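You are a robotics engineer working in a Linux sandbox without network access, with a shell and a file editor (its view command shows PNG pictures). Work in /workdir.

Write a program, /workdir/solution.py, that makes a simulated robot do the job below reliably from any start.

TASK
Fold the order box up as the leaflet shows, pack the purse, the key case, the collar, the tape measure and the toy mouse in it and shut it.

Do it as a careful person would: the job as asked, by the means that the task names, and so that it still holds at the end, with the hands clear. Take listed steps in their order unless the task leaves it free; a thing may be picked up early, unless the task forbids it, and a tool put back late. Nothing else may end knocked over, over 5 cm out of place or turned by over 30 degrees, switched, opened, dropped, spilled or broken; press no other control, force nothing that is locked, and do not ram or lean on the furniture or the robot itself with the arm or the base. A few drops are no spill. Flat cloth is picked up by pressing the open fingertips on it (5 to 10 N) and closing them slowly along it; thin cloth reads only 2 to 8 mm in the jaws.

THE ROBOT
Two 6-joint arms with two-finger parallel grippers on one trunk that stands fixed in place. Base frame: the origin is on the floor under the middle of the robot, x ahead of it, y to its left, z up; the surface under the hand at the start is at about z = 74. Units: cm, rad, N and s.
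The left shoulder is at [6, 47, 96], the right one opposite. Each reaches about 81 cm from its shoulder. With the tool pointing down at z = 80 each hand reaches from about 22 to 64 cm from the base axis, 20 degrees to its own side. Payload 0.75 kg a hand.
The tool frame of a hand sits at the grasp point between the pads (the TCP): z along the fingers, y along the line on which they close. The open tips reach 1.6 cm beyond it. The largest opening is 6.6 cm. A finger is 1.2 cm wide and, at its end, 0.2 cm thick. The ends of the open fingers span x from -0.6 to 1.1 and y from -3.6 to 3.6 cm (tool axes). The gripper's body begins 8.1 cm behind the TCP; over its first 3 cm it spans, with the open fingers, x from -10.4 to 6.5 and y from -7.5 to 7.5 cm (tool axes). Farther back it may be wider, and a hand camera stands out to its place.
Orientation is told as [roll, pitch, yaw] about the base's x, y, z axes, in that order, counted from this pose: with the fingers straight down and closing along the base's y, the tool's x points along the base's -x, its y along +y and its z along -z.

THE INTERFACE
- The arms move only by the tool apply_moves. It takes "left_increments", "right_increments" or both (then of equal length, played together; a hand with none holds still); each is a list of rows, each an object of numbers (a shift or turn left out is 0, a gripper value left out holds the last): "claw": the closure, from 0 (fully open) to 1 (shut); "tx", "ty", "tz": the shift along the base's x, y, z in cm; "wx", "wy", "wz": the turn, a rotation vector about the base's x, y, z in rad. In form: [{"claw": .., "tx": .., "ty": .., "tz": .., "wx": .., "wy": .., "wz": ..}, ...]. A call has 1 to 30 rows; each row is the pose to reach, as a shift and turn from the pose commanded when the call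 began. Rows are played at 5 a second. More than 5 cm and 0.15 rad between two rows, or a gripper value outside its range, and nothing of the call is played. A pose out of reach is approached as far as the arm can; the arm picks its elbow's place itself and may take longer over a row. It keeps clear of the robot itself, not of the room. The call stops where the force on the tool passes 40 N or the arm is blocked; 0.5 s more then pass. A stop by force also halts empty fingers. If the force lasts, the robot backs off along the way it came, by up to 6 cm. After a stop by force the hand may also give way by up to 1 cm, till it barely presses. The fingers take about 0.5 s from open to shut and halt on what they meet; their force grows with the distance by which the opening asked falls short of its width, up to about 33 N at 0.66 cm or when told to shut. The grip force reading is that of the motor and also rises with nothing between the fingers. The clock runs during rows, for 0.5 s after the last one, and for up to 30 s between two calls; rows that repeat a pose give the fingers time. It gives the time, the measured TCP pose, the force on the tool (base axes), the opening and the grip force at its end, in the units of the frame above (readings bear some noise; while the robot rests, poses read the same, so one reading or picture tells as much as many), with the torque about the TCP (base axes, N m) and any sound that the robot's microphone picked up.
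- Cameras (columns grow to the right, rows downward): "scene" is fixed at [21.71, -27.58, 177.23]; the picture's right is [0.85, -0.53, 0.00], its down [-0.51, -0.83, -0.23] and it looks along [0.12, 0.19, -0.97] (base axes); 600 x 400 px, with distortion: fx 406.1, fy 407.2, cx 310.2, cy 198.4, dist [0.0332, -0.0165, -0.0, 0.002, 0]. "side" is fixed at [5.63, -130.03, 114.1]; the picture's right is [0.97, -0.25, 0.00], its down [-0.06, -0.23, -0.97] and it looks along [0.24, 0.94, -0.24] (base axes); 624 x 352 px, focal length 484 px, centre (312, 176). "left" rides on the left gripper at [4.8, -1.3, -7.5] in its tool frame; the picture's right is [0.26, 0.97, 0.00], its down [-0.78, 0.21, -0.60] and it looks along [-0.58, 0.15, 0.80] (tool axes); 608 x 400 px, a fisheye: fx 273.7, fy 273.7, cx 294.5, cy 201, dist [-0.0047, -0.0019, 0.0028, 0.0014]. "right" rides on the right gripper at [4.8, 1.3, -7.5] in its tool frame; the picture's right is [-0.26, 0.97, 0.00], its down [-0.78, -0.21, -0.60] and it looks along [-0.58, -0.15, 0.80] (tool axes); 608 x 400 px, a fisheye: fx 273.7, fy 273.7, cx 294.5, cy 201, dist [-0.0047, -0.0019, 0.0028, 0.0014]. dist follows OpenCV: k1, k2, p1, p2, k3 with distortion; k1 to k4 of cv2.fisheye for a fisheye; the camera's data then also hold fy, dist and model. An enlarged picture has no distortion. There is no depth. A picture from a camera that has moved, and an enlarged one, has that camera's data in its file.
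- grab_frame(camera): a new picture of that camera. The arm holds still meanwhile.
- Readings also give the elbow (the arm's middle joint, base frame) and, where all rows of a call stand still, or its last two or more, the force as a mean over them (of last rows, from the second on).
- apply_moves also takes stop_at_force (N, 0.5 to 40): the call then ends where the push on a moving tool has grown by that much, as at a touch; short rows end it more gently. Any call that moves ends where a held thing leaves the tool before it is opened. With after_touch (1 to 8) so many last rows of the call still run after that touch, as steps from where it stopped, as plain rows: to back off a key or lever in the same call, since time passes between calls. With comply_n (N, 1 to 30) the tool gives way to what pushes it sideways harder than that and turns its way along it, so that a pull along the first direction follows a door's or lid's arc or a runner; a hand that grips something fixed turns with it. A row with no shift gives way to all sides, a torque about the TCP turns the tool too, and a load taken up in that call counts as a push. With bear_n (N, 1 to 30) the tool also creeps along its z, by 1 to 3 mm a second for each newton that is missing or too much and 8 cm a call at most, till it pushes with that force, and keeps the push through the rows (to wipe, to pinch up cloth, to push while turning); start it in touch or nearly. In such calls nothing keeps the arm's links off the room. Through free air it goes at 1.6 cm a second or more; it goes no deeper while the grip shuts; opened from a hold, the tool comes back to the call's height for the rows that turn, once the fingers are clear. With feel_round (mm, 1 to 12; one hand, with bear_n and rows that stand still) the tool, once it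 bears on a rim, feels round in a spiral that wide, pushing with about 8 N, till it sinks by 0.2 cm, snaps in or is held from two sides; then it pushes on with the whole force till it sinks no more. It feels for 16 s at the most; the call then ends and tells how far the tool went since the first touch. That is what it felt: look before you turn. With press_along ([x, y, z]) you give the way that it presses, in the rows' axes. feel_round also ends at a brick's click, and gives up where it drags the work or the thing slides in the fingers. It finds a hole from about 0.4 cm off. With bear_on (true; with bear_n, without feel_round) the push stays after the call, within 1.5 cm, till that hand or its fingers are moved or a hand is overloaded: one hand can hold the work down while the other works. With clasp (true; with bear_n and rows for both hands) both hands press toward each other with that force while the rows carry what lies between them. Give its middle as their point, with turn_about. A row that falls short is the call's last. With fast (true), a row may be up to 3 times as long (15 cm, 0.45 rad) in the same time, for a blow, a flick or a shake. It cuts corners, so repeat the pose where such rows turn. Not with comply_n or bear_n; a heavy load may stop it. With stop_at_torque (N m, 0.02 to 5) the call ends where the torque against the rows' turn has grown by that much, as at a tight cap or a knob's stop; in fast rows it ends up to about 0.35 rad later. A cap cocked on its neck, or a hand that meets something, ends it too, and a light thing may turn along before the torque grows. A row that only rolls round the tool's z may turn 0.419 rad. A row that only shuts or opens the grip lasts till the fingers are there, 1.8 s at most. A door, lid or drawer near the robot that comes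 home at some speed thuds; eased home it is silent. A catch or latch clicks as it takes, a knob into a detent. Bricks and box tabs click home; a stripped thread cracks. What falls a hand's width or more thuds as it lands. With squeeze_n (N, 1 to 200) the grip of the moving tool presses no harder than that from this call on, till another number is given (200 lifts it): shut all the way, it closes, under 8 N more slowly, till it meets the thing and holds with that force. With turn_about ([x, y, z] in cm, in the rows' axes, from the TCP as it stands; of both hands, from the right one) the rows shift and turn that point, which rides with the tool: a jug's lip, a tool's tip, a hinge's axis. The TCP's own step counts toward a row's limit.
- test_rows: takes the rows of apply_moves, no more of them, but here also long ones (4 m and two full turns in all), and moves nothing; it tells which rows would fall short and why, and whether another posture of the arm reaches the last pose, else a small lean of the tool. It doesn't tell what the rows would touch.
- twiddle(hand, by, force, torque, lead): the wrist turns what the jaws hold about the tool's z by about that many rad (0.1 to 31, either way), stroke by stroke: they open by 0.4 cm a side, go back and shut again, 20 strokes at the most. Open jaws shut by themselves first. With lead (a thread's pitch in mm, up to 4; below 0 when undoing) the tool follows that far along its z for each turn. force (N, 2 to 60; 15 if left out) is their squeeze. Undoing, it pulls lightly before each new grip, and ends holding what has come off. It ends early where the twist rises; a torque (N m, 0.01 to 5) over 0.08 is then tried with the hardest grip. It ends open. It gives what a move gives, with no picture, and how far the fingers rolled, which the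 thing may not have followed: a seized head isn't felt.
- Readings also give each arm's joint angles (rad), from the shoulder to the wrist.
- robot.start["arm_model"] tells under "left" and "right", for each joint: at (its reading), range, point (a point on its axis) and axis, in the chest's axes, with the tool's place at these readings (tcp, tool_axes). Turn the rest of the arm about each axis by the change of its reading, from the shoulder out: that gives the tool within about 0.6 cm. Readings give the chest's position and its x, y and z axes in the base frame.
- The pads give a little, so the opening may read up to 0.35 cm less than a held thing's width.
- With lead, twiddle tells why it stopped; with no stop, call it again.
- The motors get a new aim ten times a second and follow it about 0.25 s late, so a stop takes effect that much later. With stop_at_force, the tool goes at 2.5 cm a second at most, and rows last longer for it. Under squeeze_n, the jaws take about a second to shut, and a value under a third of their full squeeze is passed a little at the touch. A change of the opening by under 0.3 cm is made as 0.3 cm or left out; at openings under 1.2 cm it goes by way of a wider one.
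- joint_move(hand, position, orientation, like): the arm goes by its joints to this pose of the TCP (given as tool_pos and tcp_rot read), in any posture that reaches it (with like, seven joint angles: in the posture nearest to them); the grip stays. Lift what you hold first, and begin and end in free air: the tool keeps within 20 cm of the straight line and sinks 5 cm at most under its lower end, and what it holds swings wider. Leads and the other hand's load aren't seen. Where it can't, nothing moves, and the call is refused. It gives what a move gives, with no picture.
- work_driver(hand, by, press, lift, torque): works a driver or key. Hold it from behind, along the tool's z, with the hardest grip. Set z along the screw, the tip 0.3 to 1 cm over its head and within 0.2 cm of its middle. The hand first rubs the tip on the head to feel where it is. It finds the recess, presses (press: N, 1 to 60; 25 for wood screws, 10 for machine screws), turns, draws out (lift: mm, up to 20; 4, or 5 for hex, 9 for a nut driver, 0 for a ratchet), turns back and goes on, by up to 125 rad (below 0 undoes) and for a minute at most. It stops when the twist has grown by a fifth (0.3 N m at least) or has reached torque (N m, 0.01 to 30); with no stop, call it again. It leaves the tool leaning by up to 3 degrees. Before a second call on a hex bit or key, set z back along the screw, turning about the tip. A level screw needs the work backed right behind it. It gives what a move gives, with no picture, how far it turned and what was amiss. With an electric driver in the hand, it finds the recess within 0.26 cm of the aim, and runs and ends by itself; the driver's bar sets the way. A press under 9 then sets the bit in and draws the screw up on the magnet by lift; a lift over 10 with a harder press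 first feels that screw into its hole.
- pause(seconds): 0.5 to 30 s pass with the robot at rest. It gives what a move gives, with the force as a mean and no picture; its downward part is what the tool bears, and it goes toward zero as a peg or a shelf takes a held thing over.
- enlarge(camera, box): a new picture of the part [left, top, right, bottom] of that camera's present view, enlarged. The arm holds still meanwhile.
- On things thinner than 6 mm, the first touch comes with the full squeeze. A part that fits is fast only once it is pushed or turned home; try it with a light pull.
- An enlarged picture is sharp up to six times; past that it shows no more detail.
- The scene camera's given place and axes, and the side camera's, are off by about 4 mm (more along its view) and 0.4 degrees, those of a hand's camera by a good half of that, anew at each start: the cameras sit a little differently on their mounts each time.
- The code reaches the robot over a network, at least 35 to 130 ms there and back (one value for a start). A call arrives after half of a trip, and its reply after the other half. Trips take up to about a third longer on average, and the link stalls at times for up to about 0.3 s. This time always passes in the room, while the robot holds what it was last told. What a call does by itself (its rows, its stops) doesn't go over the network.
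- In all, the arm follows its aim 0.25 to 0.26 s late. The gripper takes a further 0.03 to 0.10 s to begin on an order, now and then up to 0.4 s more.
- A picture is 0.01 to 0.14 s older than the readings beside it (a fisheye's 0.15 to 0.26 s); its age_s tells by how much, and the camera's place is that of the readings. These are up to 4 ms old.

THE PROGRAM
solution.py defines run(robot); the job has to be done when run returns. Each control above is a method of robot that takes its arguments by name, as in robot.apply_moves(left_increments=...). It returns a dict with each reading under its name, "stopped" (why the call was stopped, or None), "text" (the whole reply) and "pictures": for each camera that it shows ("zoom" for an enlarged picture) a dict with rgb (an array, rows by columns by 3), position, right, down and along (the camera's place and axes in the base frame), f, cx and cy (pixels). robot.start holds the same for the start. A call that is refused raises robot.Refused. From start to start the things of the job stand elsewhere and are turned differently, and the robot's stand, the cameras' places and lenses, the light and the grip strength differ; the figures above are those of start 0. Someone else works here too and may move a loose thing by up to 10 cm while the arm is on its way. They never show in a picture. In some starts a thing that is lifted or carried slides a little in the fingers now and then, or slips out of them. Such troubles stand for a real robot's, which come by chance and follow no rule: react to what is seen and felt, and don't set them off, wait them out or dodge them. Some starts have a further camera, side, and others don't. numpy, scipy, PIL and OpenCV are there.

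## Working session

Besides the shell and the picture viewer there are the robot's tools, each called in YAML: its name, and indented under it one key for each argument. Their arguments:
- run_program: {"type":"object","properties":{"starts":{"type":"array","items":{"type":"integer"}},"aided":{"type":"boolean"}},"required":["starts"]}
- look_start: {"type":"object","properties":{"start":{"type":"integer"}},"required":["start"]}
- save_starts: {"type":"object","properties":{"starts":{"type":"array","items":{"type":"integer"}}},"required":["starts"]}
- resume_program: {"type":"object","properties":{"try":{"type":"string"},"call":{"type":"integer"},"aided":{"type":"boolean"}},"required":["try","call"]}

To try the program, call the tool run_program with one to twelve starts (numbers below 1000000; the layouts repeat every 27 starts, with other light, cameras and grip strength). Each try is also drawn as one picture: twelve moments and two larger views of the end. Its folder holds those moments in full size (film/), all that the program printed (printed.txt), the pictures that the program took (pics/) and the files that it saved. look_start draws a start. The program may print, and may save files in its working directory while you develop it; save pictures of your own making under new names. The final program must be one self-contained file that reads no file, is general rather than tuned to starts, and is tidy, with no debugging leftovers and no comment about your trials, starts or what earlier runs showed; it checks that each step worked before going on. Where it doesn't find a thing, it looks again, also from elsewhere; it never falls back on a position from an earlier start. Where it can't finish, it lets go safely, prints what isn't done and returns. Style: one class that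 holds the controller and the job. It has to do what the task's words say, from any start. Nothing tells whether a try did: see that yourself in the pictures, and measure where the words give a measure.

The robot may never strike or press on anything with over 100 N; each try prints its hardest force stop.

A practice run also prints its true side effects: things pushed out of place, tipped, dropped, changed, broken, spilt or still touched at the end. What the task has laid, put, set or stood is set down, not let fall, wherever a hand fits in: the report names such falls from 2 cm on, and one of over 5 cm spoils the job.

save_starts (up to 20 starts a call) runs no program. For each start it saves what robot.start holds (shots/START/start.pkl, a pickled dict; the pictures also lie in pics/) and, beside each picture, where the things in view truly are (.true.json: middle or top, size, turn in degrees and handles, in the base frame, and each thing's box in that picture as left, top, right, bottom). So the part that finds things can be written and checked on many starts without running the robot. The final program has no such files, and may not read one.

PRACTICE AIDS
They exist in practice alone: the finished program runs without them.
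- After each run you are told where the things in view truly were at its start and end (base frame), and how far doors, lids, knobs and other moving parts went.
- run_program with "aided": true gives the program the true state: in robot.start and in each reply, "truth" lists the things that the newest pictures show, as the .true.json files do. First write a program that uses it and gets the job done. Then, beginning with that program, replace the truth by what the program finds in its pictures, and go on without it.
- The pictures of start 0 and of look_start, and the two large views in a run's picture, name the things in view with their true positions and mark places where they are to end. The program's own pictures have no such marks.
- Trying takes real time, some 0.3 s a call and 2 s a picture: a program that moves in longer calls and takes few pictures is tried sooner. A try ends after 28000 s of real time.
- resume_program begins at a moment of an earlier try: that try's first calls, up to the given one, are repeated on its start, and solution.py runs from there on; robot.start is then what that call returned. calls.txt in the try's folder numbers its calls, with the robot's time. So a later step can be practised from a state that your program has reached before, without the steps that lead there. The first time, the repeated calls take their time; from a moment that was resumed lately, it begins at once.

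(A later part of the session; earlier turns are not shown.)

View /workdir/dev/v.png

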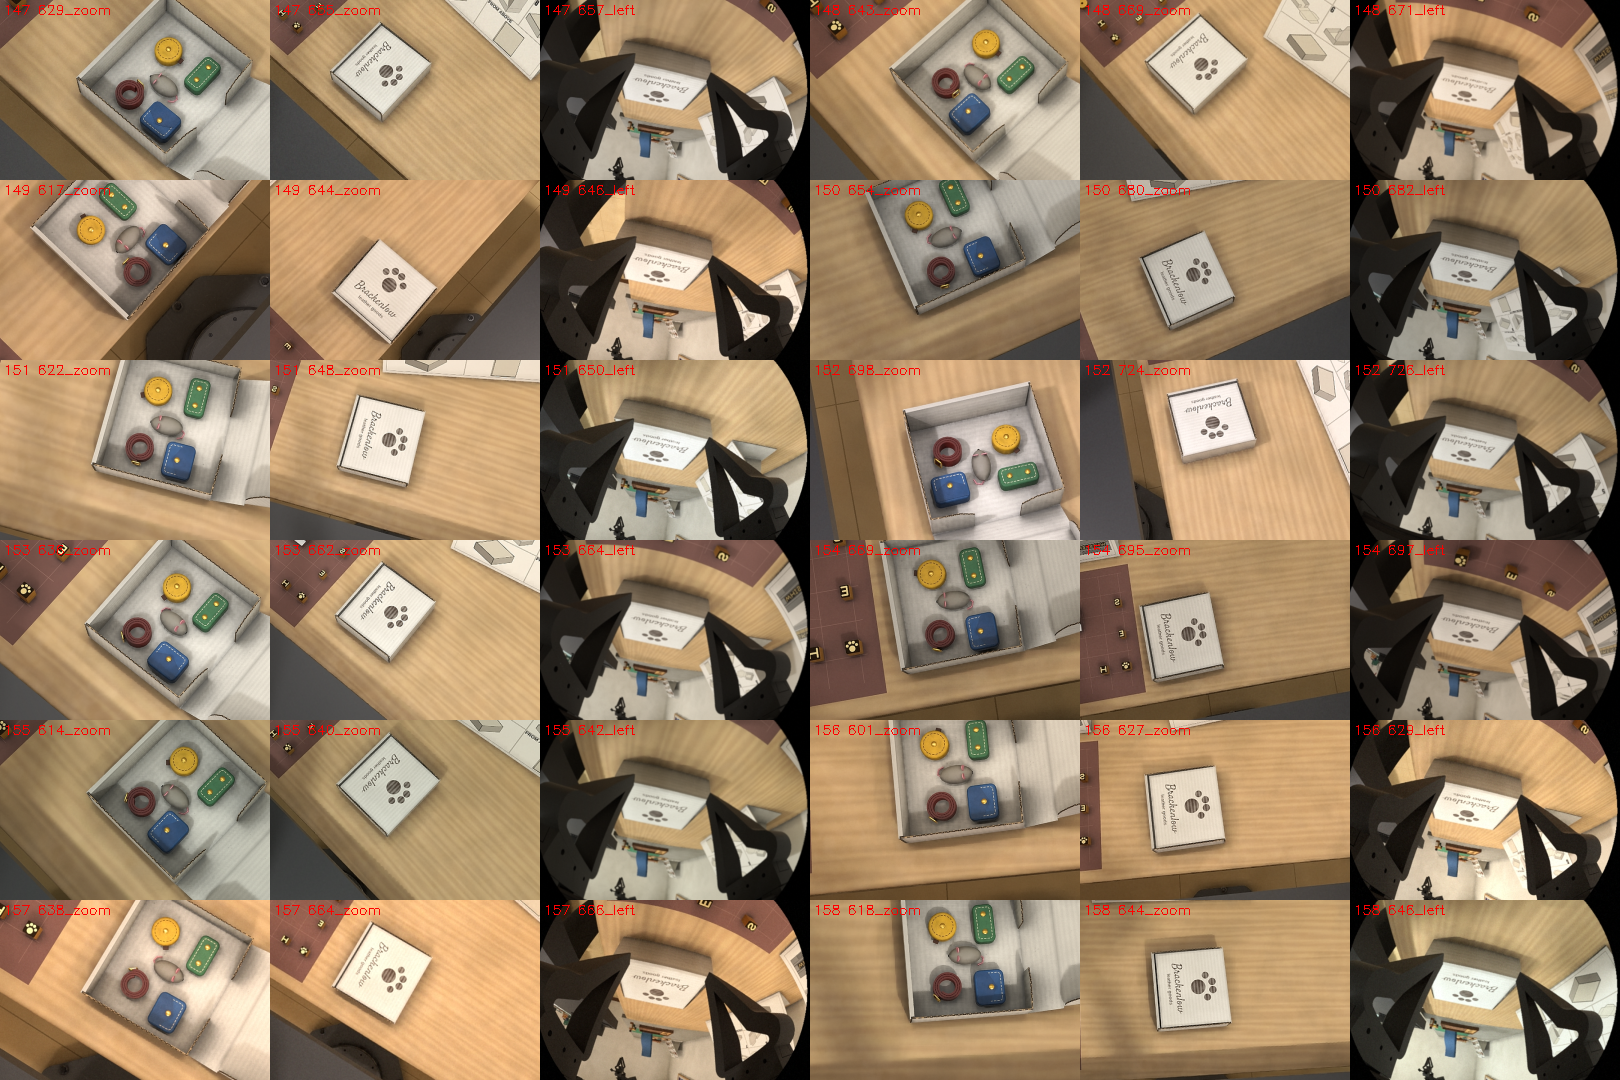

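run_program:
  starts: [162,163,164,165,166,167,168,169,170,171,172,173]

```text
start 162: the program ran to its end; ended at 1249 s after 599 calls; force stops 0; side effects: none; picture: runs/121_start162/film.png
truly, at the start (base frame, cm): order box middle [34.2, -14.9, 74.1], turned 160.0 degrees; purse middle [45.5, 7.7, 74.9], turned -47.0 degrees; order box inside top [34.1, -15.1, 74.2], turned 160.0 degrees; key case middle [55.5, 11.6, 74.9], turned 132.0 degrees; collar middle [27.6, 8.1, 74.8], turned -20.0 degrees; tape measure middle [31.4, 16.1, 74.8], turned 159.0 degrees; toy mouse middle [38.3, 19.6, 74.9], turned -2.0 degrees; brass s type middle [44.8, 25.0, 75.1], turned -90.0 degrees; brass e type middle [36.8, 25.0, 75.1], turned -90.0 degrees; brass paw type middle [28.8, 25.0, 75.1], turned -90.0 degrees; brass h type middle [28.8, 30.5, 75.1], turned -90.0 degrees; type holder middle [42.8, 44.5, 76.0], turned -90.0 degrees; order box front wall middle [38.0, -4.5, 74.1], turned to -0.0 degrees (shut 90.0, open 0.0); order box right side middle [23.1, -10.9, 74.1], turned to -0.0 degrees (shut 90.0, open 0.0); order box wall top middle [39.1, -1.7, 74.1], turned to -0.0 degrees (shut 90.0, open 0.0); thumb nut middle [28.8, 39.0, 74.8], turned -90.0 degrees
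truly, at the end (base frame, cm): order box middle [38.9, 4.8, 74.1], turned -179.0 degrees; purse middle [33.6, 1.8, 75.1], turned 1.0 degrees; order box inside top [38.9, 4.7, 74.2], turned -179.0 degrees; key case middle [43.0, 1.9, 75.1], turned -178.0 degrees; collar middle [34.2, 7.9, 75.0], turned 5.0 degrees; tape measure middle [42.6, 7.8, 75.0], turned 170.0 degrees; toy mouse middle [38.6, 4.9, 75.1], turned -92.0 degrees; end stop middle [28.8, 48.2, 74.7], turned -90.0 degrees; thumb nut middle [28.8, 39.0, 74.8], turned -90.0 degrees; oil bottle middle [22.3, -68.3, 77.9], turned -90.0 degrees; brass h type middle [28.8, 30.5, 75.1], turned -90.0 degrees; type holder middle [42.8, 44.5, 76.0], turned -90.0 degrees; brass paw type middle [28.8, 25.0, 75.1], turned -90.0 degrees; dubbin tin middle [22.3, -75.5, 75.4], turned -90.0 degrees; brass e type middle [36.8, 25.0, 75.1], turned -90.0 degrees; brass s type middle [44.8, 25.0, 75.1], turned -90.0 degrees
truly, parts that move: order box front wall turns from 90 (shut) to 0 (open) degrees: -0 at the start, -0.2 to 90.5 on the way, 89.5 at the end; order box right side turns from 90 (shut) to 0 (open) degrees: -0 at the start, -0 to 150 on the way, 89.9 at the end; order box wall top turns from 90 (shut) to 0 (open) degrees: -0 at the start, -0.1 to 100.7 on the way, 88 at the end; order box lid flap turns from 90 (shut) to 0 (open) degrees: 0 at the start, 0 to 119.1 on the way, 85.8 at the end; order box left lid wing turns from 90 (shut) to 0 (open) degrees: 0 at the start, 0 to 164.7 on the way, 96.1 at the end; order box lid turns from 90 (shut) to 0 (open) degrees: 0 at the start, -3.3 to 94.1 on the way, 94.1 at the end; order box right front ear turns from 90 (shut) to 0 (open) degrees: -0 at the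 start, -27.7 to 153.9 on the way, 89.6 at the end; order box inner wall turns from 90 (shut) to 0 (open) degrees: -0 at the start, -0.4 to 105.4 on the way, 91.2 at the end
The box is folded, packed and shut.

start 163: the program ran to its end; ended at 1263 s after 632 calls; force stops 0; side effects: none; picture: runs/121_start163/film.png
truly, at the start (base frame, cm): order box middle [41.8, -13.6, 74.1], turned 172.0 degrees; purse middle [39.9, 24.5, 74.9], turned 84.0 degrees; order box inside top [41.8, -13.7, 74.2], turned 172.0 degrees; key case middle [36.7, 15.0, 74.9], turned -86.0 degrees; collar middle [45.4, 12.2, 74.8], turned 109.0 degrees; tape measure middle [69.5, 20.0, 74.8], turned 81.0 degrees; toy mouse middle [56.5, 14.2, 74.9], turned 86.0 degrees; order box right front ear middle [31.7, -0.9, 74.1], turned to -0.0 degrees (shut 90.0, open 0.0); order box right side middle [30.1, -12.0, 74.1], turned to 0.0 degrees (shut 90.0, open 0.0); order box front wall middle [43.4, -2.5, 74.1], turned to -0.0 degrees (shut 90.0, open 0.0); brass paw type middle [33.8, 30.0, 75.1], turned -90.0 degrees; order box wall top middle [43.8, 0.4, 74.1], turned to -0.0 degrees (shut 90.0, open 0.0); brass e type middle [41.8, 30.0, 75.1], turned -90.0 degrees; order box inner wall middle [44.2, 3.2, 74.1], turned to -0.0 degrees (shut 90.0, open 0.0); brass h type middle [33.8, 35.5, 75.1], turned -90.0 degrees; order box right back ear middle [28.6, -23.0, 74.1], turned to 0.0 degrees (shut 90.0, open 0.0)
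truly, at the end (base frame, cm): order box middle [38.6, 5.2, 74.1], turned -179.0 degrees; purse middle [33.6, 2.2, 75.1], turned 92.0 degrees; order box inside top [38.6, 5.0, 74.2], turned -179.0 degrees; key case middle [42.7, 2.1, 75.1], turned -179.0 degrees; collar middle [53.6, 21.5, 74.8], turned 118.0 degrees; tape measure middle [73.7, 18.1, 74.8], turned 6.0 degrees; toy mouse middle [38.1, 5.4, 75.1], turned 95.0 degrees; oil bottle middle [27.3, -63.3, 77.9], turned -90.0 degrees; thumb nut middle [33.8, 44.0, 74.8], turned -90.0 degrees; end stop middle [33.8, 53.2, 74.7], turned -90.0 degrees; brass h type middle [33.8, 35.5, 75.1], turned -90.0 degrees; brass paw type middle [33.8, 30.0, 75.1], turned -90.0 degrees; dubbin tin middle [27.3, -70.5, 75.4], turned -90.0 degrees; brass e type middle [41.8, 30.0, 75.1], turned -90.0 degrees; type holder middle [47.8, 49.5, 76.0], turned -90.0 degrees; order box lid flap middle [39.1, -20.5, 88.7], turned to 69.1 degrees (shut 90.0, open 0.0)
truly, parts that move: order box right front ear turns from 90 (shut) to 0 (open) degrees: -0 at the start, -22.2 to 152.9 on the way, 89.6 at the end; order box right side turns from 90 (shut) to 0 (open) degrees: 0 at the start, 0 to 147.1 on the way, 89.5 at the end; order box front wall turns from 90 (shut) to 0 (open) degrees: -0 at the start, -0.2 to 90.5 on the way, 89.5 at the end; order box wall top turns from 90 (shut) to 0 (open) degrees: -0 at the start, -0.1 to 99.2 on the way, 88 at the end; order box inner wall turns from 90 (shut) to 0 (open) degrees: -0 at the start, -0.2 to 105.1 on the way, 91.2 at the end; order box right back ear turns from 90 (shut) to 0 (open) degrees: 0 at the start, -22.2 to 155 on the way, 88.4 at the end; order box lid flap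 turns from 90 (shut) to 0 (open) degrees: 0 at the start, 0 to 123.2 on the way, 69.1 at the end; order box right lid wing turns from 90 (shut) to 0 (open) degrees: 0 at the start, 0 to 155.1 on the way, 102.6 at the end
Trying again, as the toy mouse is not in the fingers.
Trying again, as the tape measure is not in the fingers.
Trying again, as the tape measure is not in the fingers.
Trying again, as no hand reaches the tape measure at [74. 18.].
Trying again, as no hand reaches the tape measure at [75. 18.].
Trying again, as no hand reaches the tape measure at [75. 18.].
Trying again, as no hand reaches the tape measure at [74. 18.].
Trying again, as no hand reaches the tape measure at [75. 18.].
Trying again, as no hand reaches the tape measure at [74. 18.].
Trying again, as no hand reaches the tape measure at [75. 18.].
Trying again, as no hand reaches the tape measure at [75. 18.].
Stopped, as the tape measure is not in the box. Still to do: pack the goods, shut the lid.

start 164: the program ran to its end; ended at 1379 s after 666 calls; force stops 0; side effects: none; picture: runs/121_start164/film.png
truly, at the start (base frame, cm): order box middle [31.0, -14.0, 74.1], turned 178.0 degrees; purse middle [32.9, 9.6, 74.9], turned 117.0 degrees; order box inside top [31.0, -14.1, 74.2], turned 178.0 degrees; key case middle [53.1, 6.6, 74.9], turned -153.0 degrees; collar middle [33.8, 1.6, 75.0], turned -94.0 degrees; tape measure middle [57.3, -8.4, 74.8], turned -54.0 degrees; toy mouse middle [24.0, 9.2, 74.9], turned -5.0 degrees; brass e type middle [36.8, 15.0, 75.1], turned -90.0 degrees; brass paw type middle [28.8, 15.0, 75.1], turned -90.0 degrees; order box inner wall middle [31.6, 3.0, 74.1], turned to 0.0 degrees (shut 90.0, open 0.0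); order box wall top middle [31.5, 0.1, 74.1], turned to 0.0 degrees (shut 90.0, open 0.0); brass s type middle [44.8, 15.0, 75.1], turned -90.0 degrees; brass h type middle [28.8, 20.5, 75.1], turned -90.0 degrees; order box front wall middle [31.4, -2.8, 74.1], turned to -0.0 degrees (shut 90.0, open 0.0); order box left front ear middle [43.2, -3.2, 74.1], turned to 0.0 degrees (shut 90.0, open 0.0); order box right front ear middle [19.6, -2.4, 74.1], turned to -0.0 degrees (shut 90.0, open 0.0)
truly, at the end (base frame, cm): order box middle [38.7, 4.9, 74.1], turned -179.0 degrees; purse middle [33.3, 1.8, 75.1], turned -179.0 degrees; order box inside top [38.7, 4.8, 74.2], turned -179.0 degrees; key case middle [43.1, 1.7, 75.1], turned -179.0 degrees; collar middle [34.0, 7.6, 75.0], turned -83.0 degrees; tape measure middle [42.8, 7.7, 75.0], turned -23.0 degrees; toy mouse middle [38.3, 5.1, 75.1], turned -88.0 degrees; end stop middle [28.8, 38.2, 74.7], turned -90.0 degrees; thumb nut middle [28.8, 29.0, 74.8], turned -90.0 degrees; type holder middle [42.8, 34.5, 76.0], turned -90.0 degrees; oil bottle middle [22.3, -78.3, 77.9], turned -90.0 degrees; brass h type middle [28.8, 20.5, 75.1], turned -90.0 degrees; brass paw type middle [28.8, 15.0, 75.1], turned -90.0 degrees; order box wall top middle [38.6, 13.1, 79.5], turned to 89.1 degrees (shut 90.0, open 0.0); order box right front ear middle [32.4, 13.0, 76.8], turned to 89.6 degrees (shut 90.0, open 0.0); brass e type middle [36.8, 15.0, 75.1], turned -90.0 degrees
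truly, parts that move: order box inner wall turns from 90 (shut) to 0 (open) degrees: 0 at the start, -0.1 to 105.4 on the way, 90.2 at the end; order box wall top turns from 90 (shut) to 0 (open) degrees: 0 at the start, -0.2 to 100.9 on the way, 89.1 at the end; order box front wall turns from 90 (shut) to 0 (open) degrees: -0 at the start, -0.2 to 90.5 on the way, 89.5 at the end; order box left front ear turns from 90 (shut) to 0 (open) degrees: 0 at the start, -36.4 to 152.6 on the way, 89.6 at the end; order box right front ear turns from 90 (shut) to 0 (open) degrees: -0 at the start, -28.2 to 155.9 on the way, 89.6 at the end; order box lid flap turns from 90 (shut) to 0 (open) degrees: 0 at the start, 0 to 119.3 on the way, 85.8 at the end; order box lid turns from 90 (shut) to 0 (open) degrees: -0 at the start, -2.8 to 94.1 on the way, 94.1 at the end; order box right lid wing turns from 90 (shut) to 0 (open) degrees: 0 at the start, 0 to 159.4 on the way, 93.1 at the end
The box is folded, packed and shut.

start 165: the program ran to its end; ended at 1426 s after 675 calls; force stops 1, the hardest at 40 N; side effects: none; picture: runs/121_start165/film.png
truly, at the start (base frame, cm): order box middle [45.4, -16.3, 74.1], turned 158.0 degrees; purse middle [25.3, -0.6, 74.9], turned -91.0 degrees; order box inside top [45.4, -16.4, 74.2], turned 158.0 degrees; key case middle [36.3, 4.8, 74.9], turned -8.0 degrees; collar middle [40.8, 20.3, 74.8], turned -110.0 degrees; tape measure middle [42.3, 12.5, 74.8], turned 33.0 degrees; toy mouse middle [51.5, 21.5, 74.9], turned -121.0 degrees; order box right side middle [34.5, -11.9, 74.1], turned to -0.0 degrees (shut 90.0, open 0.0); order box right front ear middle [38.6, -1.6, 74.1], turned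 to -0.0 degrees (shut 90.0, open 0.0); order box front wall middle [49.6, -5.9, 74.1], turned to -0.0 degrees (shut 90.0, open 0.0); order box right back ear middle [30.4, -22.2, 74.1], turned to 0.0 degrees (shut 90.0, open 0.0); order box wall top middle [50.7, -3.2, 74.1], turned to -0.0 degrees (shut 90.0, open 0.0); order box back wall middle [41.3, -26.7, 74.1], turned to -0.0 degrees (shut 90.0, open 0.0); order box inner wall middle [51.8, -0.5, 74.1], turned to -0.0 degrees (shut 90.0, open 0.0); order box left side middle [56.4, -20.7, 74.1], turned to -0.0 degrees (shut 90.0, open 0.0); brass paw type middle [28.8, 30.0, 75.1], turned -90.0 degrees
truly, at the end (base frame, cm): order box middle [39.2, 4.7, 74.1], turned -178.0 degrees; purse middle [34.2, 1.7, 75.1], turned -178.0 degrees; order box inside top [39.2, 4.5, 74.2], turned -178.0 degrees; key case middle [43.7, 1.5, 75.1], turned 1.0 degrees; collar middle [34.5, 7.8, 75.0], turned -108.0 degrees; tape measure middle [43.4, 7.9, 75.0], turned 24.0 degrees; toy mouse middle [38.7, 5.0, 75.1], turned -90.0 degrees; oil bottle middle [22.3, -63.3, 77.9], turned -90.0 degrees; thumb nut middle [28.8, 44.0, 74.8], turned -90.0 degrees; end stop middle [28.8, 53.2, 74.7], turned -90.0 degrees; brass h type middle [28.8, 35.5, 75.1], turned -90.0 degrees; brass paw type middle [28.8, 30.0, 75.1], turned -90.0 degrees; type holder middle [42.8, 49.5, 76.0], turned -90.0 degrees; dubbin tin middle [22.3, -70.5, 75.4], turned -90.0 degrees; brass e type middle [36.8, 30.0, 75.1], turned -90.0 degrees; brass s type middle [44.8, 30.0, 75.1], turned -90.0 degrees
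truly, parts that move: order box right side turns from 90 (shut) to 0 (open) degrees: -0 at the start, -0 to 148.4 on the way, 89.5 at the end; order box right front ear turns from 90 (shut) to 0 (open) degrees: -0 at the start, -25.9 to 154.6 on the way, 89.6 at the end; order box front wall turns from 90 (shut) to 0 (open) degrees: -0 at the start, -0.2 to 90.7 on the way, 89.5 at the end; order box right back ear turns from 90 (shut) to 0 (open) degrees: 0 at the start, -25.9 to 152.8 on the way, 89.5 at the end; order box wall top turns from 90 (shut) to 0 (open) degrees: -0 at the start, -0.2 to 100.2 on the way, 87.5 at the end; order box back wall turns from 90 (shut) to 0 (open) degrees: -0 at the start, -0.4 to 90.5 on the way, 87.9 at the end; order box inner wall turns from 90 (shut) to 0 (open) degrees: -0 at the start, -0.1 to 107.1 on the way, 91.7 at the end; order box left side turns from 90 (shut) to 0 (open) degrees: -0 at the start, -0 to 150.1 on the way, 89.5 at the end
Trying again, as a move was stopped: stopped in row 4 (right hand): the force on the tool passed its limit at 40 N (the readings are from after the stop); the commanded pose is now the measured one.
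The box is folded, packed and shut.

start 166: the program ran to its end; ended at 1517 s after 697 calls; force stops 1, the hardest at 40 N; side effects: none; picture: runs/121_start166/film.png
truly, at the start (base frame, cm): order box middle [42.6, -7.2, 74.1], turned 177.0 degrees; purse middle [69.6, 16.9, 74.9], turned -94.0 degrees; order box inside top [42.6, -7.3, 74.2], turned 177.0 degrees; key case middle [57.1, 29.5, 74.9], turned 137.0 degrees; collar middle [30.9, 17.5, 74.8], turned 144.0 degrees; tape measure middle [48.4, 18.5, 74.8], turned -140.0 degrees; toy mouse middle [58.8, 14.4, 74.9], turned -17.0 degrees; order box right side middle [30.8, -6.6, 74.1], turned to 0.0 degrees (shut 90.0, open 0.0); order box right back ear middle [30.3, -17.7, 74.1], turned to 0.0 degrees (shut 90.0, open 0.0); order box back wall middle [42.0, -18.4, 74.1], turned to -0.0 degrees (shut 90.0, open 0.0); order box right front ear middle [31.4, 4.5, 74.1], turned to -0.0 degrees (shut 90.0, open 0.0); order box front wall middle [43.2, 4.0, 74.1], turned to -0.0 degrees (shut 90.0, open 0.0); brass paw type middle [33.8, 30.0, 75.1], turned -90.0 degrees; brass e type middle [41.8, 30.0, 75.1], turned -90.0 degrees; order box wall top middle [43.3, 6.9, 74.1], turned to -0.0 degrees (shut 90.0, open 0.0); brass h type middle [33.8, 35.5, 75.1], turned -90.0 degrees
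truly, at the end (base frame, cm): order box middle [38.9, 13.8, 74.1], turned -179.0 degrees; purse middle [33.8, 10.3, 75.1], turned -91.0 degrees; order box inside top [38.9, 13.7, 74.2], turned -179.0 degrees; key case middle [43.3, 11.2, 75.1], turned -179.0 degrees; collar middle [33.8, 14.9, 75.0], turned 143.0 degrees; tape measure middle [43.6, 17.0, 75.0], turned -125.0 degrees; toy mouse middle [38.7, 14.6, 75.1], turned -95.0 degrees; oil bottle middle [27.3, -63.3, 77.9], turned -90.0 degrees; thumb nut middle [33.8, 44.0, 74.8], turned -90.0 degrees; end stop middle [33.8, 53.2, 74.7], turned -90.0 degrees; brass h type middle [33.8, 35.5, 75.1], turned -90.0 degrees; brass paw type middle [33.8, 30.0, 75.1], turned -90.0 degrees; dubbin tin middle [27.3, -70.5, 75.4], turned -90.0 degrees; order box inner wall middle [38.8, 25.9, 77.8], turned to 61.8 degrees (shut 90.0, open 0.0); order box wall top middle [38.8, 27.6, 75.6], turned to 55.4 degrees (shut 90.0, open 0.0); type holder middle [47.8, 49.5, 76.0], turned -90.0 degrees
truly, parts that move: order box right side turns from 90 (shut) to 0 (open) degrees: 0 at the start, 0 to 150.7 on the way, 82.1 at the end; order box right back ear turns from 90 (shut) to 0 (open) degrees: 0 at the start, -30.4 to 150.4 on the way, 79.6 at the end; order box back wall turns from 90 (shut) to 0 (open) degrees: -0 at the start, -0.2 to 91 on the way, 4.7 at the end; order box right front ear turns from 90 (shut) to 0 (open) degrees: -0 at the start, -30.5 to 155.5 on the way, 88.4 at the end; order box front wall turns from 90 (shut) to 0 (open) degrees: -0 at the start, -0.3 to 91 on the way, 13.3 at the end; order box wall top turns from 90 (shut) to 0 (open) degrees: -0 at the start, -0.7 to 101 on the way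, 55.4 at the end; order box lid flap turns from 90 (shut) to 0 (open) degrees: 0 at the start, 0 to 121.2 on the way, 67.7 at the end; order box inner wall turns from 90 (shut) to 0 (open) degrees: -0 at the start, -0 to 105.5 on the way, 61.8 at the end
Trying again, as a move was stopped: stopped in row 12 (left hand): the force on the tool passed its limit at 40 N (the readings are from after the stop); the commanded pose is now the measured one.
Trying again, as the collar is not in the fingers.
Stopped, as the lid does not shut. Still to do: shut the lid.

start 167: the program ran to its end; ended at 1342 s after 619 calls; force stops 0; side effects: none; picture: runs/121_start167/film.png
truly, at the start (base frame, cm): order box middle [41.1, -21.2, 74.1], turned -159.0 degrees; purse middle [60.4, 11.0, 74.9], turned 95.0 degrees; order box inside top [41.1, -21.3, 74.2], turned -159.0 degrees; key case middle [41.7, 9.3, 74.9], turned -105.0 degrees; collar middle [49.9, 8.3, 74.8], turned 105.0 degrees; tape measure middle [31.2, 8.1, 74.8], turned -33.0 degrees; toy mouse middle [54.0, 0.8, 74.9], turned 112.0 degrees; brass paw type middle [33.8, 25.0, 75.1], turned -90.0 degrees; order box right front ear middle [26.1, -15.1, 74.1], turned to -0.0 degrees (shut 90.0, open 0.0); brass e type middle [41.8, 25.0, 75.1], turned -90.0 degrees; order box inner wall middle [34.9, -5.4, 74.1], turned to -0.0 degrees (shut 90.0, open 0.0); order box wall top middle [36.0, -8.1, 74.1], turned to -0.0 degrees (shut 90.0, open 0.0); order box front wall middle [37.0, -10.8, 74.1], turned to -0.0 degrees (shut 90.0, open 0.0); brass h type middle [33.8, 30.5, 75.1], turned -90.0 degrees; order box right side middle [30.1, -25.5, 74.1], turned to -0.0 degrees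 (shut 90.0, open 0.0); brass s type middle [49.8, 25.0, 75.1], turned -90.0 degrees
truly, at the end (base frame, cm): order box middle [40.0, 6.8, 74.1], turned -178.0 degrees; purse middle [34.6, 2.6, 75.1], turned 172.0 degrees; order box inside top [40.0, 6.7, 74.2], turned -178.0 degrees; key case middle [44.1, 3.7, 75.1], turned -178.0 degrees; collar middle [35.3, 10.0, 75.0], turned 115.0 degrees; tape measure middle [44.1, 10.0, 75.0], turned -21.0 degrees; toy mouse middle [39.6, 6.7, 75.1], turned 95.0 degrees; end stop middle [33.8, 48.2, 74.7], turned -90.0 degrees; thumb nut middle [33.8, 39.0, 74.8], turned -90.0 degrees; oil bottle middle [27.3, -68.3, 77.9], turned -90.0 degrees; brass h type middle [33.8, 30.5, 75.1], turned -90.0 degrees; type holder middle [47.8, 44.5, 76.0], turned -90.0 degrees; brass paw type middle [33.8, 25.0, 75.1], turned -90.0 degrees; dubbin tin middle [27.3, -75.5, 75.4], turned -90.0 degrees; brass e type middle [41.8, 25.0, 75.1], turned -90.0 degrees; order box wall top middle [39.7, 15.1, 79.5], turned to 88.0 degrees (shut 90.0, open 0.0)
truly, parts that move: order box right front ear turns from 90 (shut) to 0 (open) degrees: -0 at the start, -44.8 to 153 on the way, 89.6 at the end; order box inner wall turns from 90 (shut) to 0 (open) degrees: -0 at the start, -0.2 to 100 on the way, 91.3 at the end; order box wall top turns from 90 (shut) to 0 (open) degrees: -0 at the start, -0.1 to 99.7 on the way, 88 at the end; order box front wall turns from 90 (shut) to 0 (open) degrees: -0 at the start, -0.2 to 90.5 on the way, 89.5 at the end; order box right side turns from 90 (shut) to 0 (open) degrees: -0 at the start, -0 to 153.8 on the way, 89.8 at the end; order box right lid wing turns from 90 (shut) to 0 (open) degrees: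 0 at the start, 0 to 157.3 on the way, 91.9 at the end; order box right back ear turns from 90 (shut) to 0 (open) degrees: 0 at the start, -44.7 to 154.5 on the way, 89.5 at the end; order box left front ear turns from 90 (shut) to 0 (open) degrees: -0 at the start, -30.8 to 151.7 on the way, 89.6 at the end
Trying again, as the purse is not in the fingers.
The box is folded, packed and shut.

start 168: the program ran to its end; ended at 1279 s after 576 calls; force stops 0; side effects: none; picture: runs/121_start168/film.png
truly, at the start (base frame, cm): order box middle [42.3, -2.1, 74.1], turned 154.0 degrees; purse middle [38.2, 23.8, 74.9], turned -11.0 degrees; order box inside top [42.3, -2.2, 74.2], turned 154.0 degrees; key case middle [46.2, 27.0, 74.9], turned -85.0 degrees; collar middle [22.9, 27.3, 74.8], turned 101.0 degrees; tape measure middle [54.2, 28.5, 74.8], turned 172.0 degrees; toy mouse middle [54.2, 20.9, 74.9], turned -70.0 degrees; order box right side middle [31.7, 3.1, 74.1], turned to -0.0 degrees (shut 90.0, open 0.0); order box back wall middle [37.4, -12.1, 74.1], turned to -0.0 degrees (shut 90.0, open 0.0); order box right back ear middle [26.9, -6.8, 74.1], turned to 0.0 degrees (shut 90.0, open 0.0); order box front wall middle [47.3, 7.9, 74.1], turned to -0.0 degrees (shut 90.0, open 0.0); order box right front ear middle [36.7, 13.1, 74.1], turned to -0.0 degrees (shut 90.0, open 0.0); brass e type middle [36.8, 35.0, 75.1], turned -90.0 degrees; brass s type middle [44.8, 35.0, 75.1], turned -90.0 degrees; order box left side middle [52.9, -7.3, 74.1], turned to -0.0 degrees (shut 90.0, open 0.0); order box lid middle [32.6, -21.8, 74.1], turned to 0.0 degrees (shut 90.0, open 0.0)
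truly, at the end (base frame, cm): order box middle [39.3, 5.7, 74.1], turned -179.0 degrees; purse middle [34.2, 2.7, 75.1], turned 2.0 degrees; order box inside top [39.3, 5.6, 74.2], turned -179.0 degrees; key case middle [43.4, 2.8, 75.1], turned 1.0 degrees; collar middle [34.5, 8.6, 75.0], turned 102.0 degrees; tape measure middle [43.0, 8.7, 75.0], turned -143.0 degrees; toy mouse middle [38.5, 5.9, 75.1], turned -90.0 degrees; oil bottle middle [22.3, -58.3, 77.9], turned -90.0 degrees; thumb nut middle [28.8, 49.0, 74.8], turned -90.0 degrees; brass h type middle [28.8, 40.5, 75.1], turned -90.0 degrees; brass paw type middle [28.8, 35.0, 75.1], turned -90.0 degrees; dubbin tin middle [22.3, -65.5, 75.4], turned -90.0 degrees; end stop middle [28.8, 58.2, 74.7], turned -90.0 degrees; brass e type middle [36.8, 35.0, 75.1], turned -90.0 degrees; type holder middle [42.8, 54.5, 76.0], turned -90.0 degrees; brass s type middle [44.8, 35.0, 75.1], turned -90.0 degrees
truly, parts that move: order box right side turns from 90 (shut) to 0 (open) degrees: -0 at the start, -0 to 150.1 on the way, 89.7 at the end; order box back wall turns from 90 (shut) to 0 (open) degrees: -0 at the start, -1.1 to 90.5 on the way, 87.9 at the end; order box right back ear turns from 90 (shut) to 0 (open) degrees: 0 at the start, -27.7 to 152.1 on the way, 89.5 at the end; order box front wall turns from 90 (shut) to 0 (open) degrees: -0 at the start, -0.2 to 90.5 on the way, 89.5 at the end; order box right front ear turns from 90 (shut) to 0 (open) degrees: -0 at the start, -27.7 to 154.1 on the way, 89.6 at the end; order box left side turns from 90 (shut) to 0 (open) degrees: -0 at the start, -0 to 150 on the way, 89.4 at the end; order box lid turns from 90 (shut) to 0 (open) degrees: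 0 at the start, -5.5 to 93.9 on the way, 93.9 at the end; order box wall top turns from 90 (shut) to 0 (open) degrees: -0 at the start, -0.2 to 99.1 on the way, 87.4 at the end
The box is folded, packed and shut.

start 169: the program ran to its end; ended at 1408 s after 683 calls; force stops 0; side effects: none; picture: runs/121_start169/film.png
truly, at the start (base frame, cm): order box middle [34.5, -16.6, 74.1], turned 163.0 degrees; purse middle [34.1, 12.8, 74.9], turned -177.0 degrees; order box inside top [34.5, -16.7, 74.2], turned 163.0 degrees; key case middle [61.1, 8.2, 74.9], turned -131.0 degrees; collar middle [27.3, 1.3, 75.0], turned 4.0 degrees; tape measure middle [25.8, 10.3, 74.8], turned 127.0 degrees; toy mouse middle [50.9, 8.7, 74.9], turned 6.0 degrees; order box right side middle [23.2, -13.1, 74.1], turned to -0.0 degrees (shut 90.0, open 0.0); brass paw type middle [28.8, 20.0, 75.1], turned -90.0 degrees; order box right front ear middle [26.6, -2.4, 74.1], turned to -0.0 degrees (shut 90.0, open 0.0); brass e type middle [36.8, 20.0, 75.1], turned -90.0 degrees; brass h type middle [28.8, 25.5, 75.1], turned -90.0 degrees; order box front wall middle [37.8, -5.9, 74.1], turned to -0.0 degrees (shut 90.0, open 0.0); order box right back ear middle [20.0, -23.7, 74.1], turned to 0.0 degrees (shut 90.0, open 0.0); order box wall top middle [38.7, -3.1, 74.1], turned to -0.0 degrees (shut 90.0, open 0.0); order box inner wall middle [39.6, -0.3, 74.1], turned to 0.0 degrees (shut 90.0, open 0.0)
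truly, at the end (base frame, cm): order box middle [39.2, 4.3, 74.1], turned -180.0 degrees; purse middle [34.2, 1.0, 75.1], turned -89.0 degrees; order box inside top [39.2, 4.2, 74.2], turned -180.0 degrees; key case middle [43.4, 1.1, 75.1], turned 0.0 degrees; collar middle [34.7, 7.0, 75.0], turned -9.0 degrees; tape measure middle [43.1, 7.3, 75.0], turned 137.0 degrees; toy mouse middle [38.9, 4.4, 75.1], turned 89.0 degrees; end stop middle [28.8, 43.2, 74.7], turned -90.0 degrees; thumb nut middle [28.8, 34.0, 74.8], turned -90.0 degrees; type holder middle [42.8, 39.5, 76.0], turned -90.0 degrees; oil bottle middle [22.3, -73.3, 77.9], turned -90.0 degrees; brass h type middle [28.8, 25.5, 75.1], turned -90.0 degrees; brass paw type middle [28.8, 20.0, 75.1], turned -90.0 degrees; brass e type middle [36.8, 20.0, 75.1], turned -90.0 degrees; dubbin tin middle [22.3, -80.5, 75.4], turned -90.0 degrees; brass s type middle [44.8, 20.0, 75.1], turned -90.0 degrees
truly, parts that move: order box right side turns from 90 (shut) to 0 (open) degrees: -0 at the start, -0 to 151.5 on the way, 89.5 at the end; order box right front ear turns from 90 (shut) to 0 (open) degrees: -0 at the start, -34.6 to 156.6 on the way, 89.6 at the end; order box front wall turns from 90 (shut) to 0 (open) degrees: -0 at the start, -0.2 to 90.6 on the way, 89.5 at the end; order box right back ear turns from 90 (shut) to 0 (open) degrees: 0 at the start, -34.6 to 151 on the way, 89.5 at the end; order box wall top turns from 90 (shut) to 0 (open) degrees: -0 at the start, -0.3 to 101 on the way, 87.3 at the end; order box inner wall turns from 90 (shut) to 0 (open) degrees: 0 at the start, -0.1 to 107.1 on the way, 91.9 at the end; order box lid flap turns from 90 (shut) to 0 (open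) degrees: 0 at the start, 0 to 116.5 on the way, 85.9 at the end; order box lid turns from 90 (shut) to 0 (open) degrees: 0 at the start, -4.3 to 94 on the way, 94 at the end
The box is folded, packed and shut.

start 170: the program ran to its end; ended at 1416 s after 671 calls; force stops 0; side effects: none; picture: runs/121_start170/film.png
truly, at the start (base frame, cm): order box middle [35.6, -26.8, 74.1], turned -149.0 degrees; purse middle [24.8, 12.1, 74.9], turned 122.0 degrees; order box inside top [35.6, -26.9, 74.2], turned -149.0 degrees; key case middle [36.4, 0.9, 74.9], turned 31.0 degrees; collar middle [25.7, 2.5, 74.8], turned -122.0 degrees; tape measure middle [50.7, 11.5, 74.8], turned 25.0 degrees; toy mouse middle [38.0, 12.0, 74.9], turned 65.0 degrees; brass paw type middle [28.8, 20.0, 75.1], turned -90.0 degrees; brass e type middle [36.8, 20.0, 75.1], turned -90.0 degrees; brass h type middle [28.8, 25.5, 75.1], turned -90.0 degrees; brass s type middle [44.8, 20.0, 75.1], turned -90.0 degrees; order box inner wall middle [26.9, -12.2, 74.1], turned to -0.0 degrees (shut 90.0, open 0.0); order box wall top middle [28.4, -14.7, 74.1], turned to -0.0 degrees (shut 90.0, open 0.0); thumb nut middle [28.8, 34.0, 74.8], turned -90.0 degrees; order box front wall middle [29.9, -17.2, 74.1], turned to -0.0 degrees (shut 90.0, open 0.0); order box left front ear middle [40.0, -11.2, 74.1], turned to -0.0 degrees (shut 90.0, open 0.0)
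truly, at the end (base frame, cm): order box middle [38.4, 5.1, 74.1], turned 180.0 degrees; purse middle [33.1, 2.1, 75.1], turned 179.0 degrees; order box inside top [38.4, 5.0, 74.2], turned 180.0 degrees; key case middle [42.9, 1.9, 75.1], turned -1.0 degrees; collar middle [33.9, 8.2, 75.0], turned -157.0 degrees; tape measure middle [42.6, 7.9, 75.0], turned -30.0 degrees; toy mouse middle [38.0, 5.2, 75.1], turned 87.0 degrees; end stop middle [28.8, 43.2, 74.7], turned -90.0 degrees; thumb nut middle [28.8, 34.0, 74.8], turned -90.0 degrees; type holder middle [42.8, 39.5, 76.0], turned -90.0 degrees; oil bottle middle [22.3, -73.3, 77.9], turned -90.0 degrees; brass h type middle [28.8, 25.5, 75.1], turned -90.0 degrees; brass paw type middle [28.8, 20.0, 75.1], turned -90.0 degrees; brass e type middle [36.8, 20.0, 75.1], turned -90.0 degrees; dubbin tin middle [22.3, -80.5, 75.4], turned -90.0 degrees; order box wall top middle [38.4, 13.4, 79.5], turned to 87.9 degrees (shut 90.0, open 0.0)
truly, parts that move: order box inner wall turns from 90 (shut) to 0 (open) degrees: -0 at the start, -0.1 to 106.8 on the way, 91.3 at the end; order box wall top turns from 90 (shut) to 0 (open) degrees: -0 at the start, -0.1 to 100.5 on the way, 87.9 at the end; order box front wall turns from 90 (shut) to 0 (open) degrees: -0 at the start, -0.2 to 90.5 on the way, 89.5 at the end; order box left front ear turns from 90 (shut) to 0 (open) degrees: -0 at the start, -44.3 to 154.1 on the way, 89.6 at the end; order box right back ear turns from 90 (shut) to 0 (open) degrees: 0 at the start, -26.5 to 153.9 on the way, 89.6 at the end; order box right lid wing turns from 90 (shut) to 0 (open) degrees: 0 at the start, 0 to 157.2 on the way, 92.3 at the end; order box right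 side turns from 90 (shut) to 0 (open) degrees: -0 at the start, -0 to 148.6 on the way, 89.6 at the end; order box lid turns from 90 (shut) to 0 (open) degrees: 0 at the start, -4.1 to 94.2 on the way, 94.2 at the end
The box is folded, packed and shut.

start 171: the program ran to its end; ended at 1328 s after 629 calls; force stops 0; side effects: none; picture: runs/121_start171/film.png
truly, at the start (base frame, cm): order box middle [32.7, -17.1, 74.1], turned 160.0 degrees; purse middle [41.8, 8.5, 74.9], turned -178.0 degrees; order box inside top [32.7, -17.3, 74.2], turned 160.0 degrees; key case middle [43.4, 18.1, 74.9], turned 5.0 degrees; collar middle [25.2, 20.1, 74.8], turned -68.0 degrees; tape measure middle [57.0, 13.1, 74.8], turned -50.0 degrees; toy mouse middle [56.8, 0.8, 74.9], turned -140.0 degrees; brass e type middle [36.8, 30.0, 75.1], turned -90.0 degrees; brass s type middle [44.8, 30.0, 75.1], turned -90.0 degrees; brass paw type middle [28.8, 30.0, 75.1], turned -90.0 degrees; order box inner wall middle [38.5, -1.2, 74.1], turned to -0.0 degrees (shut 90.0, open 0.0); brass h type middle [28.8, 35.5, 75.1], turned -90.0 degrees; order box wall top middle [37.5, -3.9, 74.1], turned to -0.0 degrees (shut 90.0, open 0.0); order box right front ear middle [25.5, -2.7, 74.1], turned to -0.0 degrees (shut 90.0, open 0.0); order box front wall middle [36.5, -6.6, 74.1], turned to -0.0 degrees (shut 90.0, open 0.0); order box right side middle [21.6, -13.1, 74.1], turned to -0.0 degrees (shut 90.0, open 0.0)
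truly, at the end (base frame, cm): order box middle [39.2, 5.0, 74.1], turned -178.0 degrees; purse middle [34.1, 2.0, 75.1], turned -179.0 degrees; order box inside top [39.2, 4.9, 74.2], turned -178.0 degrees; key case middle [43.9, 2.1, 75.1], turned 2.0 degrees; collar middle [35.1, 8.1, 75.0], turned -68.0 degrees; tape measure middle [43.2, 7.9, 75.0], turned -49.0 degrees; toy mouse middle [38.7, 5.1, 75.1], turned 92.0 degrees; thumb nut middle [28.8, 44.0, 74.8], turned -90.0 degrees; oil bottle middle [22.3, -63.3, 77.9], turned -90.0 degrees; end stop middle [28.8, 53.2, 74.7], turned -90.0 degrees; brass h type middle [28.8, 35.5, 75.1], turned -90.0 degrees; brass paw type middle [28.8, 30.0, 75.1], turned -90.0 degrees; type holder middle [42.8, 49.5, 76.0], turned -90.0 degrees; brass e type middle [36.8, 30.0, 75.1], turned -90.0 degrees; dubbin tin middle [22.3, -70.5, 75.4], turned -90.0 degrees; brass s type middle [44.8, 30.0, 75.1], turned -90.0 degrees
truly, parts that move: order box inner wall turns from 90 (shut) to 0 (open) degrees: -0 at the start, -0 to 105.3 on the way, 91.6 at the end; order box wall top turns from 90 (shut) to 0 (open) degrees: -0 at the start, -0.5 to 101.3 on the way, 87.7 at the end; order box right front ear turns from 90 (shut) to 0 (open) degrees: -0 at the start, -40.7 to 156.2 on the way, 89.6 at the end; order box front wall turns from 90 (shut) to 0 (open) degrees: -0 at the start, -0.2 to 90.7 on the way, 89.5 at the end; order box right side turns from 90 (shut) to 0 (open) degrees: -0 at the start, -0 to 152.8 on the way, 89.3 at the end; order box lid flap turns from 90 (shut) to 0 (open) degrees: 0 at the start, 0 to 119.5 on the way, 86.1 at the end; order box left lid wing turns from 90 (shut) to 0 (open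) degrees: 0 at the start, 0 to 165.6 on the way, 96.4 at the end; order box lid turns from 90 (shut) to 0 (open) degrees: -0 at the start, -2.8 to 93.8 on the way, 93.8 at the end
The box is folded, packed and shut.

start 172: the program ran to its end; ended at 1391 s after 651 calls; force stops 0; side effects: none; picture: runs/121_start172/film.png
truly, at the start (base frame, cm): order box middle [39.5, -10.9, 74.1], turned 166.0 degrees; purse middle [46.9, 8.0, 75.1], turned -111.0 degrees; order box inside top [39.5, -11.0, 74.2], turned 166.0 degrees; key case middle [23.3, 6.6, 74.9], turned 49.0 degrees; collar middle [25.8, 14.6, 74.8], turned -56.0 degrees; tape measure middle [38.3, 14.8, 74.8], turned -148.0 degrees; toy mouse middle [49.2, 19.6, 74.9], turned -99.0 degrees; order box right side middle [28.0, -8.0, 74.1], turned to -0.0 degrees (shut 90.0, open 0.0); order box right front ear middle [30.8, 2.8, 74.1], turned to -0.0 degrees (shut 90.0, open 0.0); order box front wall middle [42.2, -0.1, 74.1], turned to -0.0 degrees (shut 90.0, open 0.0); order box right back ear middle [25.4, -18.8, 74.1], turned to 0.0 degrees (shut 90.0, open 0.0); order box wall top middle [42.9, 2.8, 74.1], turned to -0.0 degrees (shut 90.0, open 0.0); order box inner wall middle [43.6, 5.6, 74.1], turned to -0.0 degrees (shut 90.0, open 0.0); type holder middle [42.8, 39.5, 76.0], turned -90.0 degrees; order box back wall middle [36.8, -21.7, 74.1], turned to -0.0 degrees (shut 90.0, open 0.0); brass s type middle [44.8, 20.0, 75.1], turned -90.0 degrees
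truly, at the end (base frame, cm): order box middle [38.2, 5.9, 74.1], turned -177.0 degrees; purse middle [33.4, 2.7, 75.1], turned -177.0 degrees; order box inside top [38.2, 5.8, 74.2], turned -177.0 degrees; key case middle [42.5, 3.1, 75.1], turned 3.0 degrees; collar middle [33.5, 8.7, 75.0], turned -48.0 degrees; tape measure middle [42.1, 9.1, 75.0], turned -88.0 degrees; toy mouse middle [37.5, 7.1, 75.1], turned -85.0 degrees; end stop middle [28.8, 43.2, 74.7], turned -90.0 degrees; thumb nut middle [28.8, 34.0, 74.8], turned -90.0 degrees; oil bottle middle [22.3, -73.3, 77.9], turned -90.0 degrees; type holder middle [42.8, 39.5, 76.0], turned -90.0 degrees; brass h type middle [28.8, 25.5, 75.1], turned -90.0 degrees; brass paw type middle [28.8, 20.0, 75.1], turned -90.0 degrees; dubbin tin middle [22.3, -80.5, 75.4], turned -90.0 degrees; brass e type middle [36.8, 20.0, 75.1], turned -90.0 degrees; order box wall top middle [37.8, 14.2, 79.5], turned to 87.8 degrees (shut 90.0, open 0.0)
truly, parts that move: order box right side turns from 90 (shut) to 0 (open) degrees: -0 at the start, -0 to 151.4 on the way, 89.8 at the end; order box right front ear turns from 90 (shut) to 0 (open) degrees: -0 at the start, -33.8 to 156.5 on the way, 89.6 at the end; order box front wall turns from 90 (shut) to 0 (open) degrees: -0 at the start, -0.2 to 90.5 on the way, 89.5 at the end; order box right back ear turns from 90 (shut) to 0 (open) degrees: 0 at the start, -33.7 to 152.8 on the way, 89.5 at the end; order box wall top turns from 90 (shut) to 0 (open) degrees: -0 at the start, -0.2 to 100.7 on the way, 87.8 at the end; order box inner wall turns from 90 (shut) to 0 (open) degrees: -0 at the start, -0.2 to 106.1 on the way, 91.4 at the end; order box back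 wall turns from 90 (shut) to 0 (open) degrees: -0 at the start, -0.2 to 90.5 on the way, 87.9 at the end; order box lid flap turns from 90 (shut) to 0 (open) degrees: 0 at the start, 0 to 116.1 on the way, 85.9 at the end
Trying again, as the collar is not in the fingers.
The box is folded, packed and shut.

start 173: the program ran to its end; ended at 1337 s after 607 calls; force stops 0; side effects: none; picture: runs/121_start173/film.png
truly, at the start (base frame, cm): order box middle [42.0, -13.2, 74.1], turned 174.0 degrees; purse middle [30.1, 19.1, 74.9], turned 159.0 degrees; order box inside top [41.9, -13.4, 74.2], turned 174.0 degrees; key case middle [60.1, 8.2, 74.9], turned 128.0 degrees; collar middle [39.5, 12.8, 74.8], turned -150.0 degrees; tape measure middle [29.3, 7.9, 74.8], turned -112.0 degrees; toy mouse middle [51.6, 15.4, 74.9], turned 7.0 degrees; order box right side middle [30.2, -11.9, 74.1], turned to 0.0 degrees (shut 90.0, open 0.0); order box right back ear middle [29.0, -23.0, 74.1], turned to 0.0 degrees (shut 90.0, open 0.0); brass paw type middle [28.8, 25.0, 75.1], turned -90.0 degrees; brass e type middle [36.8, 25.0, 75.1], turned -90.0 degrees; order box right front ear middle [31.5, -0.9, 74.1], turned to -0.0 degrees (shut 90.0, open 0.0); order box back wall middle [40.7, -24.3, 74.1], turned to -0.0 degrees (shut 90.0, open 0.0); order box front wall middle [43.2, -2.1, 74.1], turned to -0.0 degrees (shut 90.0, open 0.0); order box inner wall middle [43.8, 3.7, 74.1], turned to -0.0 degrees (shut 90.0, open 0.0); brass s type middle [44.8, 25.0, 75.1], turned -90.0 degrees
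truly, at the end (base frame, cm): order box middle [38.4, 5.4, 74.1], turned 180.0 degrees; purse middle [33.8, 2.4, 75.1], turned 0.0 degrees; order box inside top [38.4, 5.3, 74.2], turned 180.0 degrees; key case middle [42.9, 2.1, 75.1], turned 179.0 degrees; collar middle [33.7, 8.4, 75.0], turned -141.0 degrees; tape measure middle [42.2, 8.3, 75.0], turned -106.0 degrees; toy mouse middle [38.1, 5.8, 75.1], turned 89.0 degrees; end stop middle [28.8, 48.2, 74.7], turned -90.0 degrees; thumb nut middle [28.8, 39.0, 74.8], turned -90.0 degrees; oil bottle middle [22.3, -68.3, 77.9], turned -90.0 degrees; brass h type middle [28.8, 30.5, 75.1], turned -90.0 degrees; type holder middle [42.8, 44.5, 76.0], turned -90.0 degrees; brass paw type middle [28.8, 25.0, 75.1], turned -90.0 degrees; dubbin tin middle [22.3, -75.5, 75.4], turned -90.0 degrees; brass e type middle [36.8, 25.0, 75.1], turned -90.0 degrees; brass s type middle [44.8, 25.0, 75.1], turned -90.0 degrees
truly, parts that move: order box right side turns from 90 (shut) to 0 (open) degrees: 0 at the start, 0 to 149.7 on the way, 89.7 at the end; order box right back ear turns from 90 (shut) to 0 (open) degrees: 0 at the start, -27.7 to 152.9 on the way, 89.5 at the end; order box right front ear turns from 90 (shut) to 0 (open) degrees: -0 at the start, -27.7 to 154.7 on the way, 89.6 at the end; order box back wall turns from 90 (shut) to 0 (open) degrees: -0 at the start, -0.3 to 90.5 on the way, 87.9 at the end; order box front wall turns from 90 (shut) to 0 (open) degrees: -0 at the start, -0.2 to 90.5 on the way, 89.5 at the end; order box inner wall turns from 90 (shut) to 0 (open) degrees: -0 at the start, -0.2 to 105.4 on the way, 91 at the end; order box lid flap turns from 90 (shut) to 0 (open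) degrees: 0 at the start, 0 to 120.4 on the way, 86 at the end; order box right lid wing turns from 90 (shut) to 0 (open) degrees: 0 at the start, 0 to 158.5 on the way, 93.1 at the end
The box is folded, packed and shut.
```

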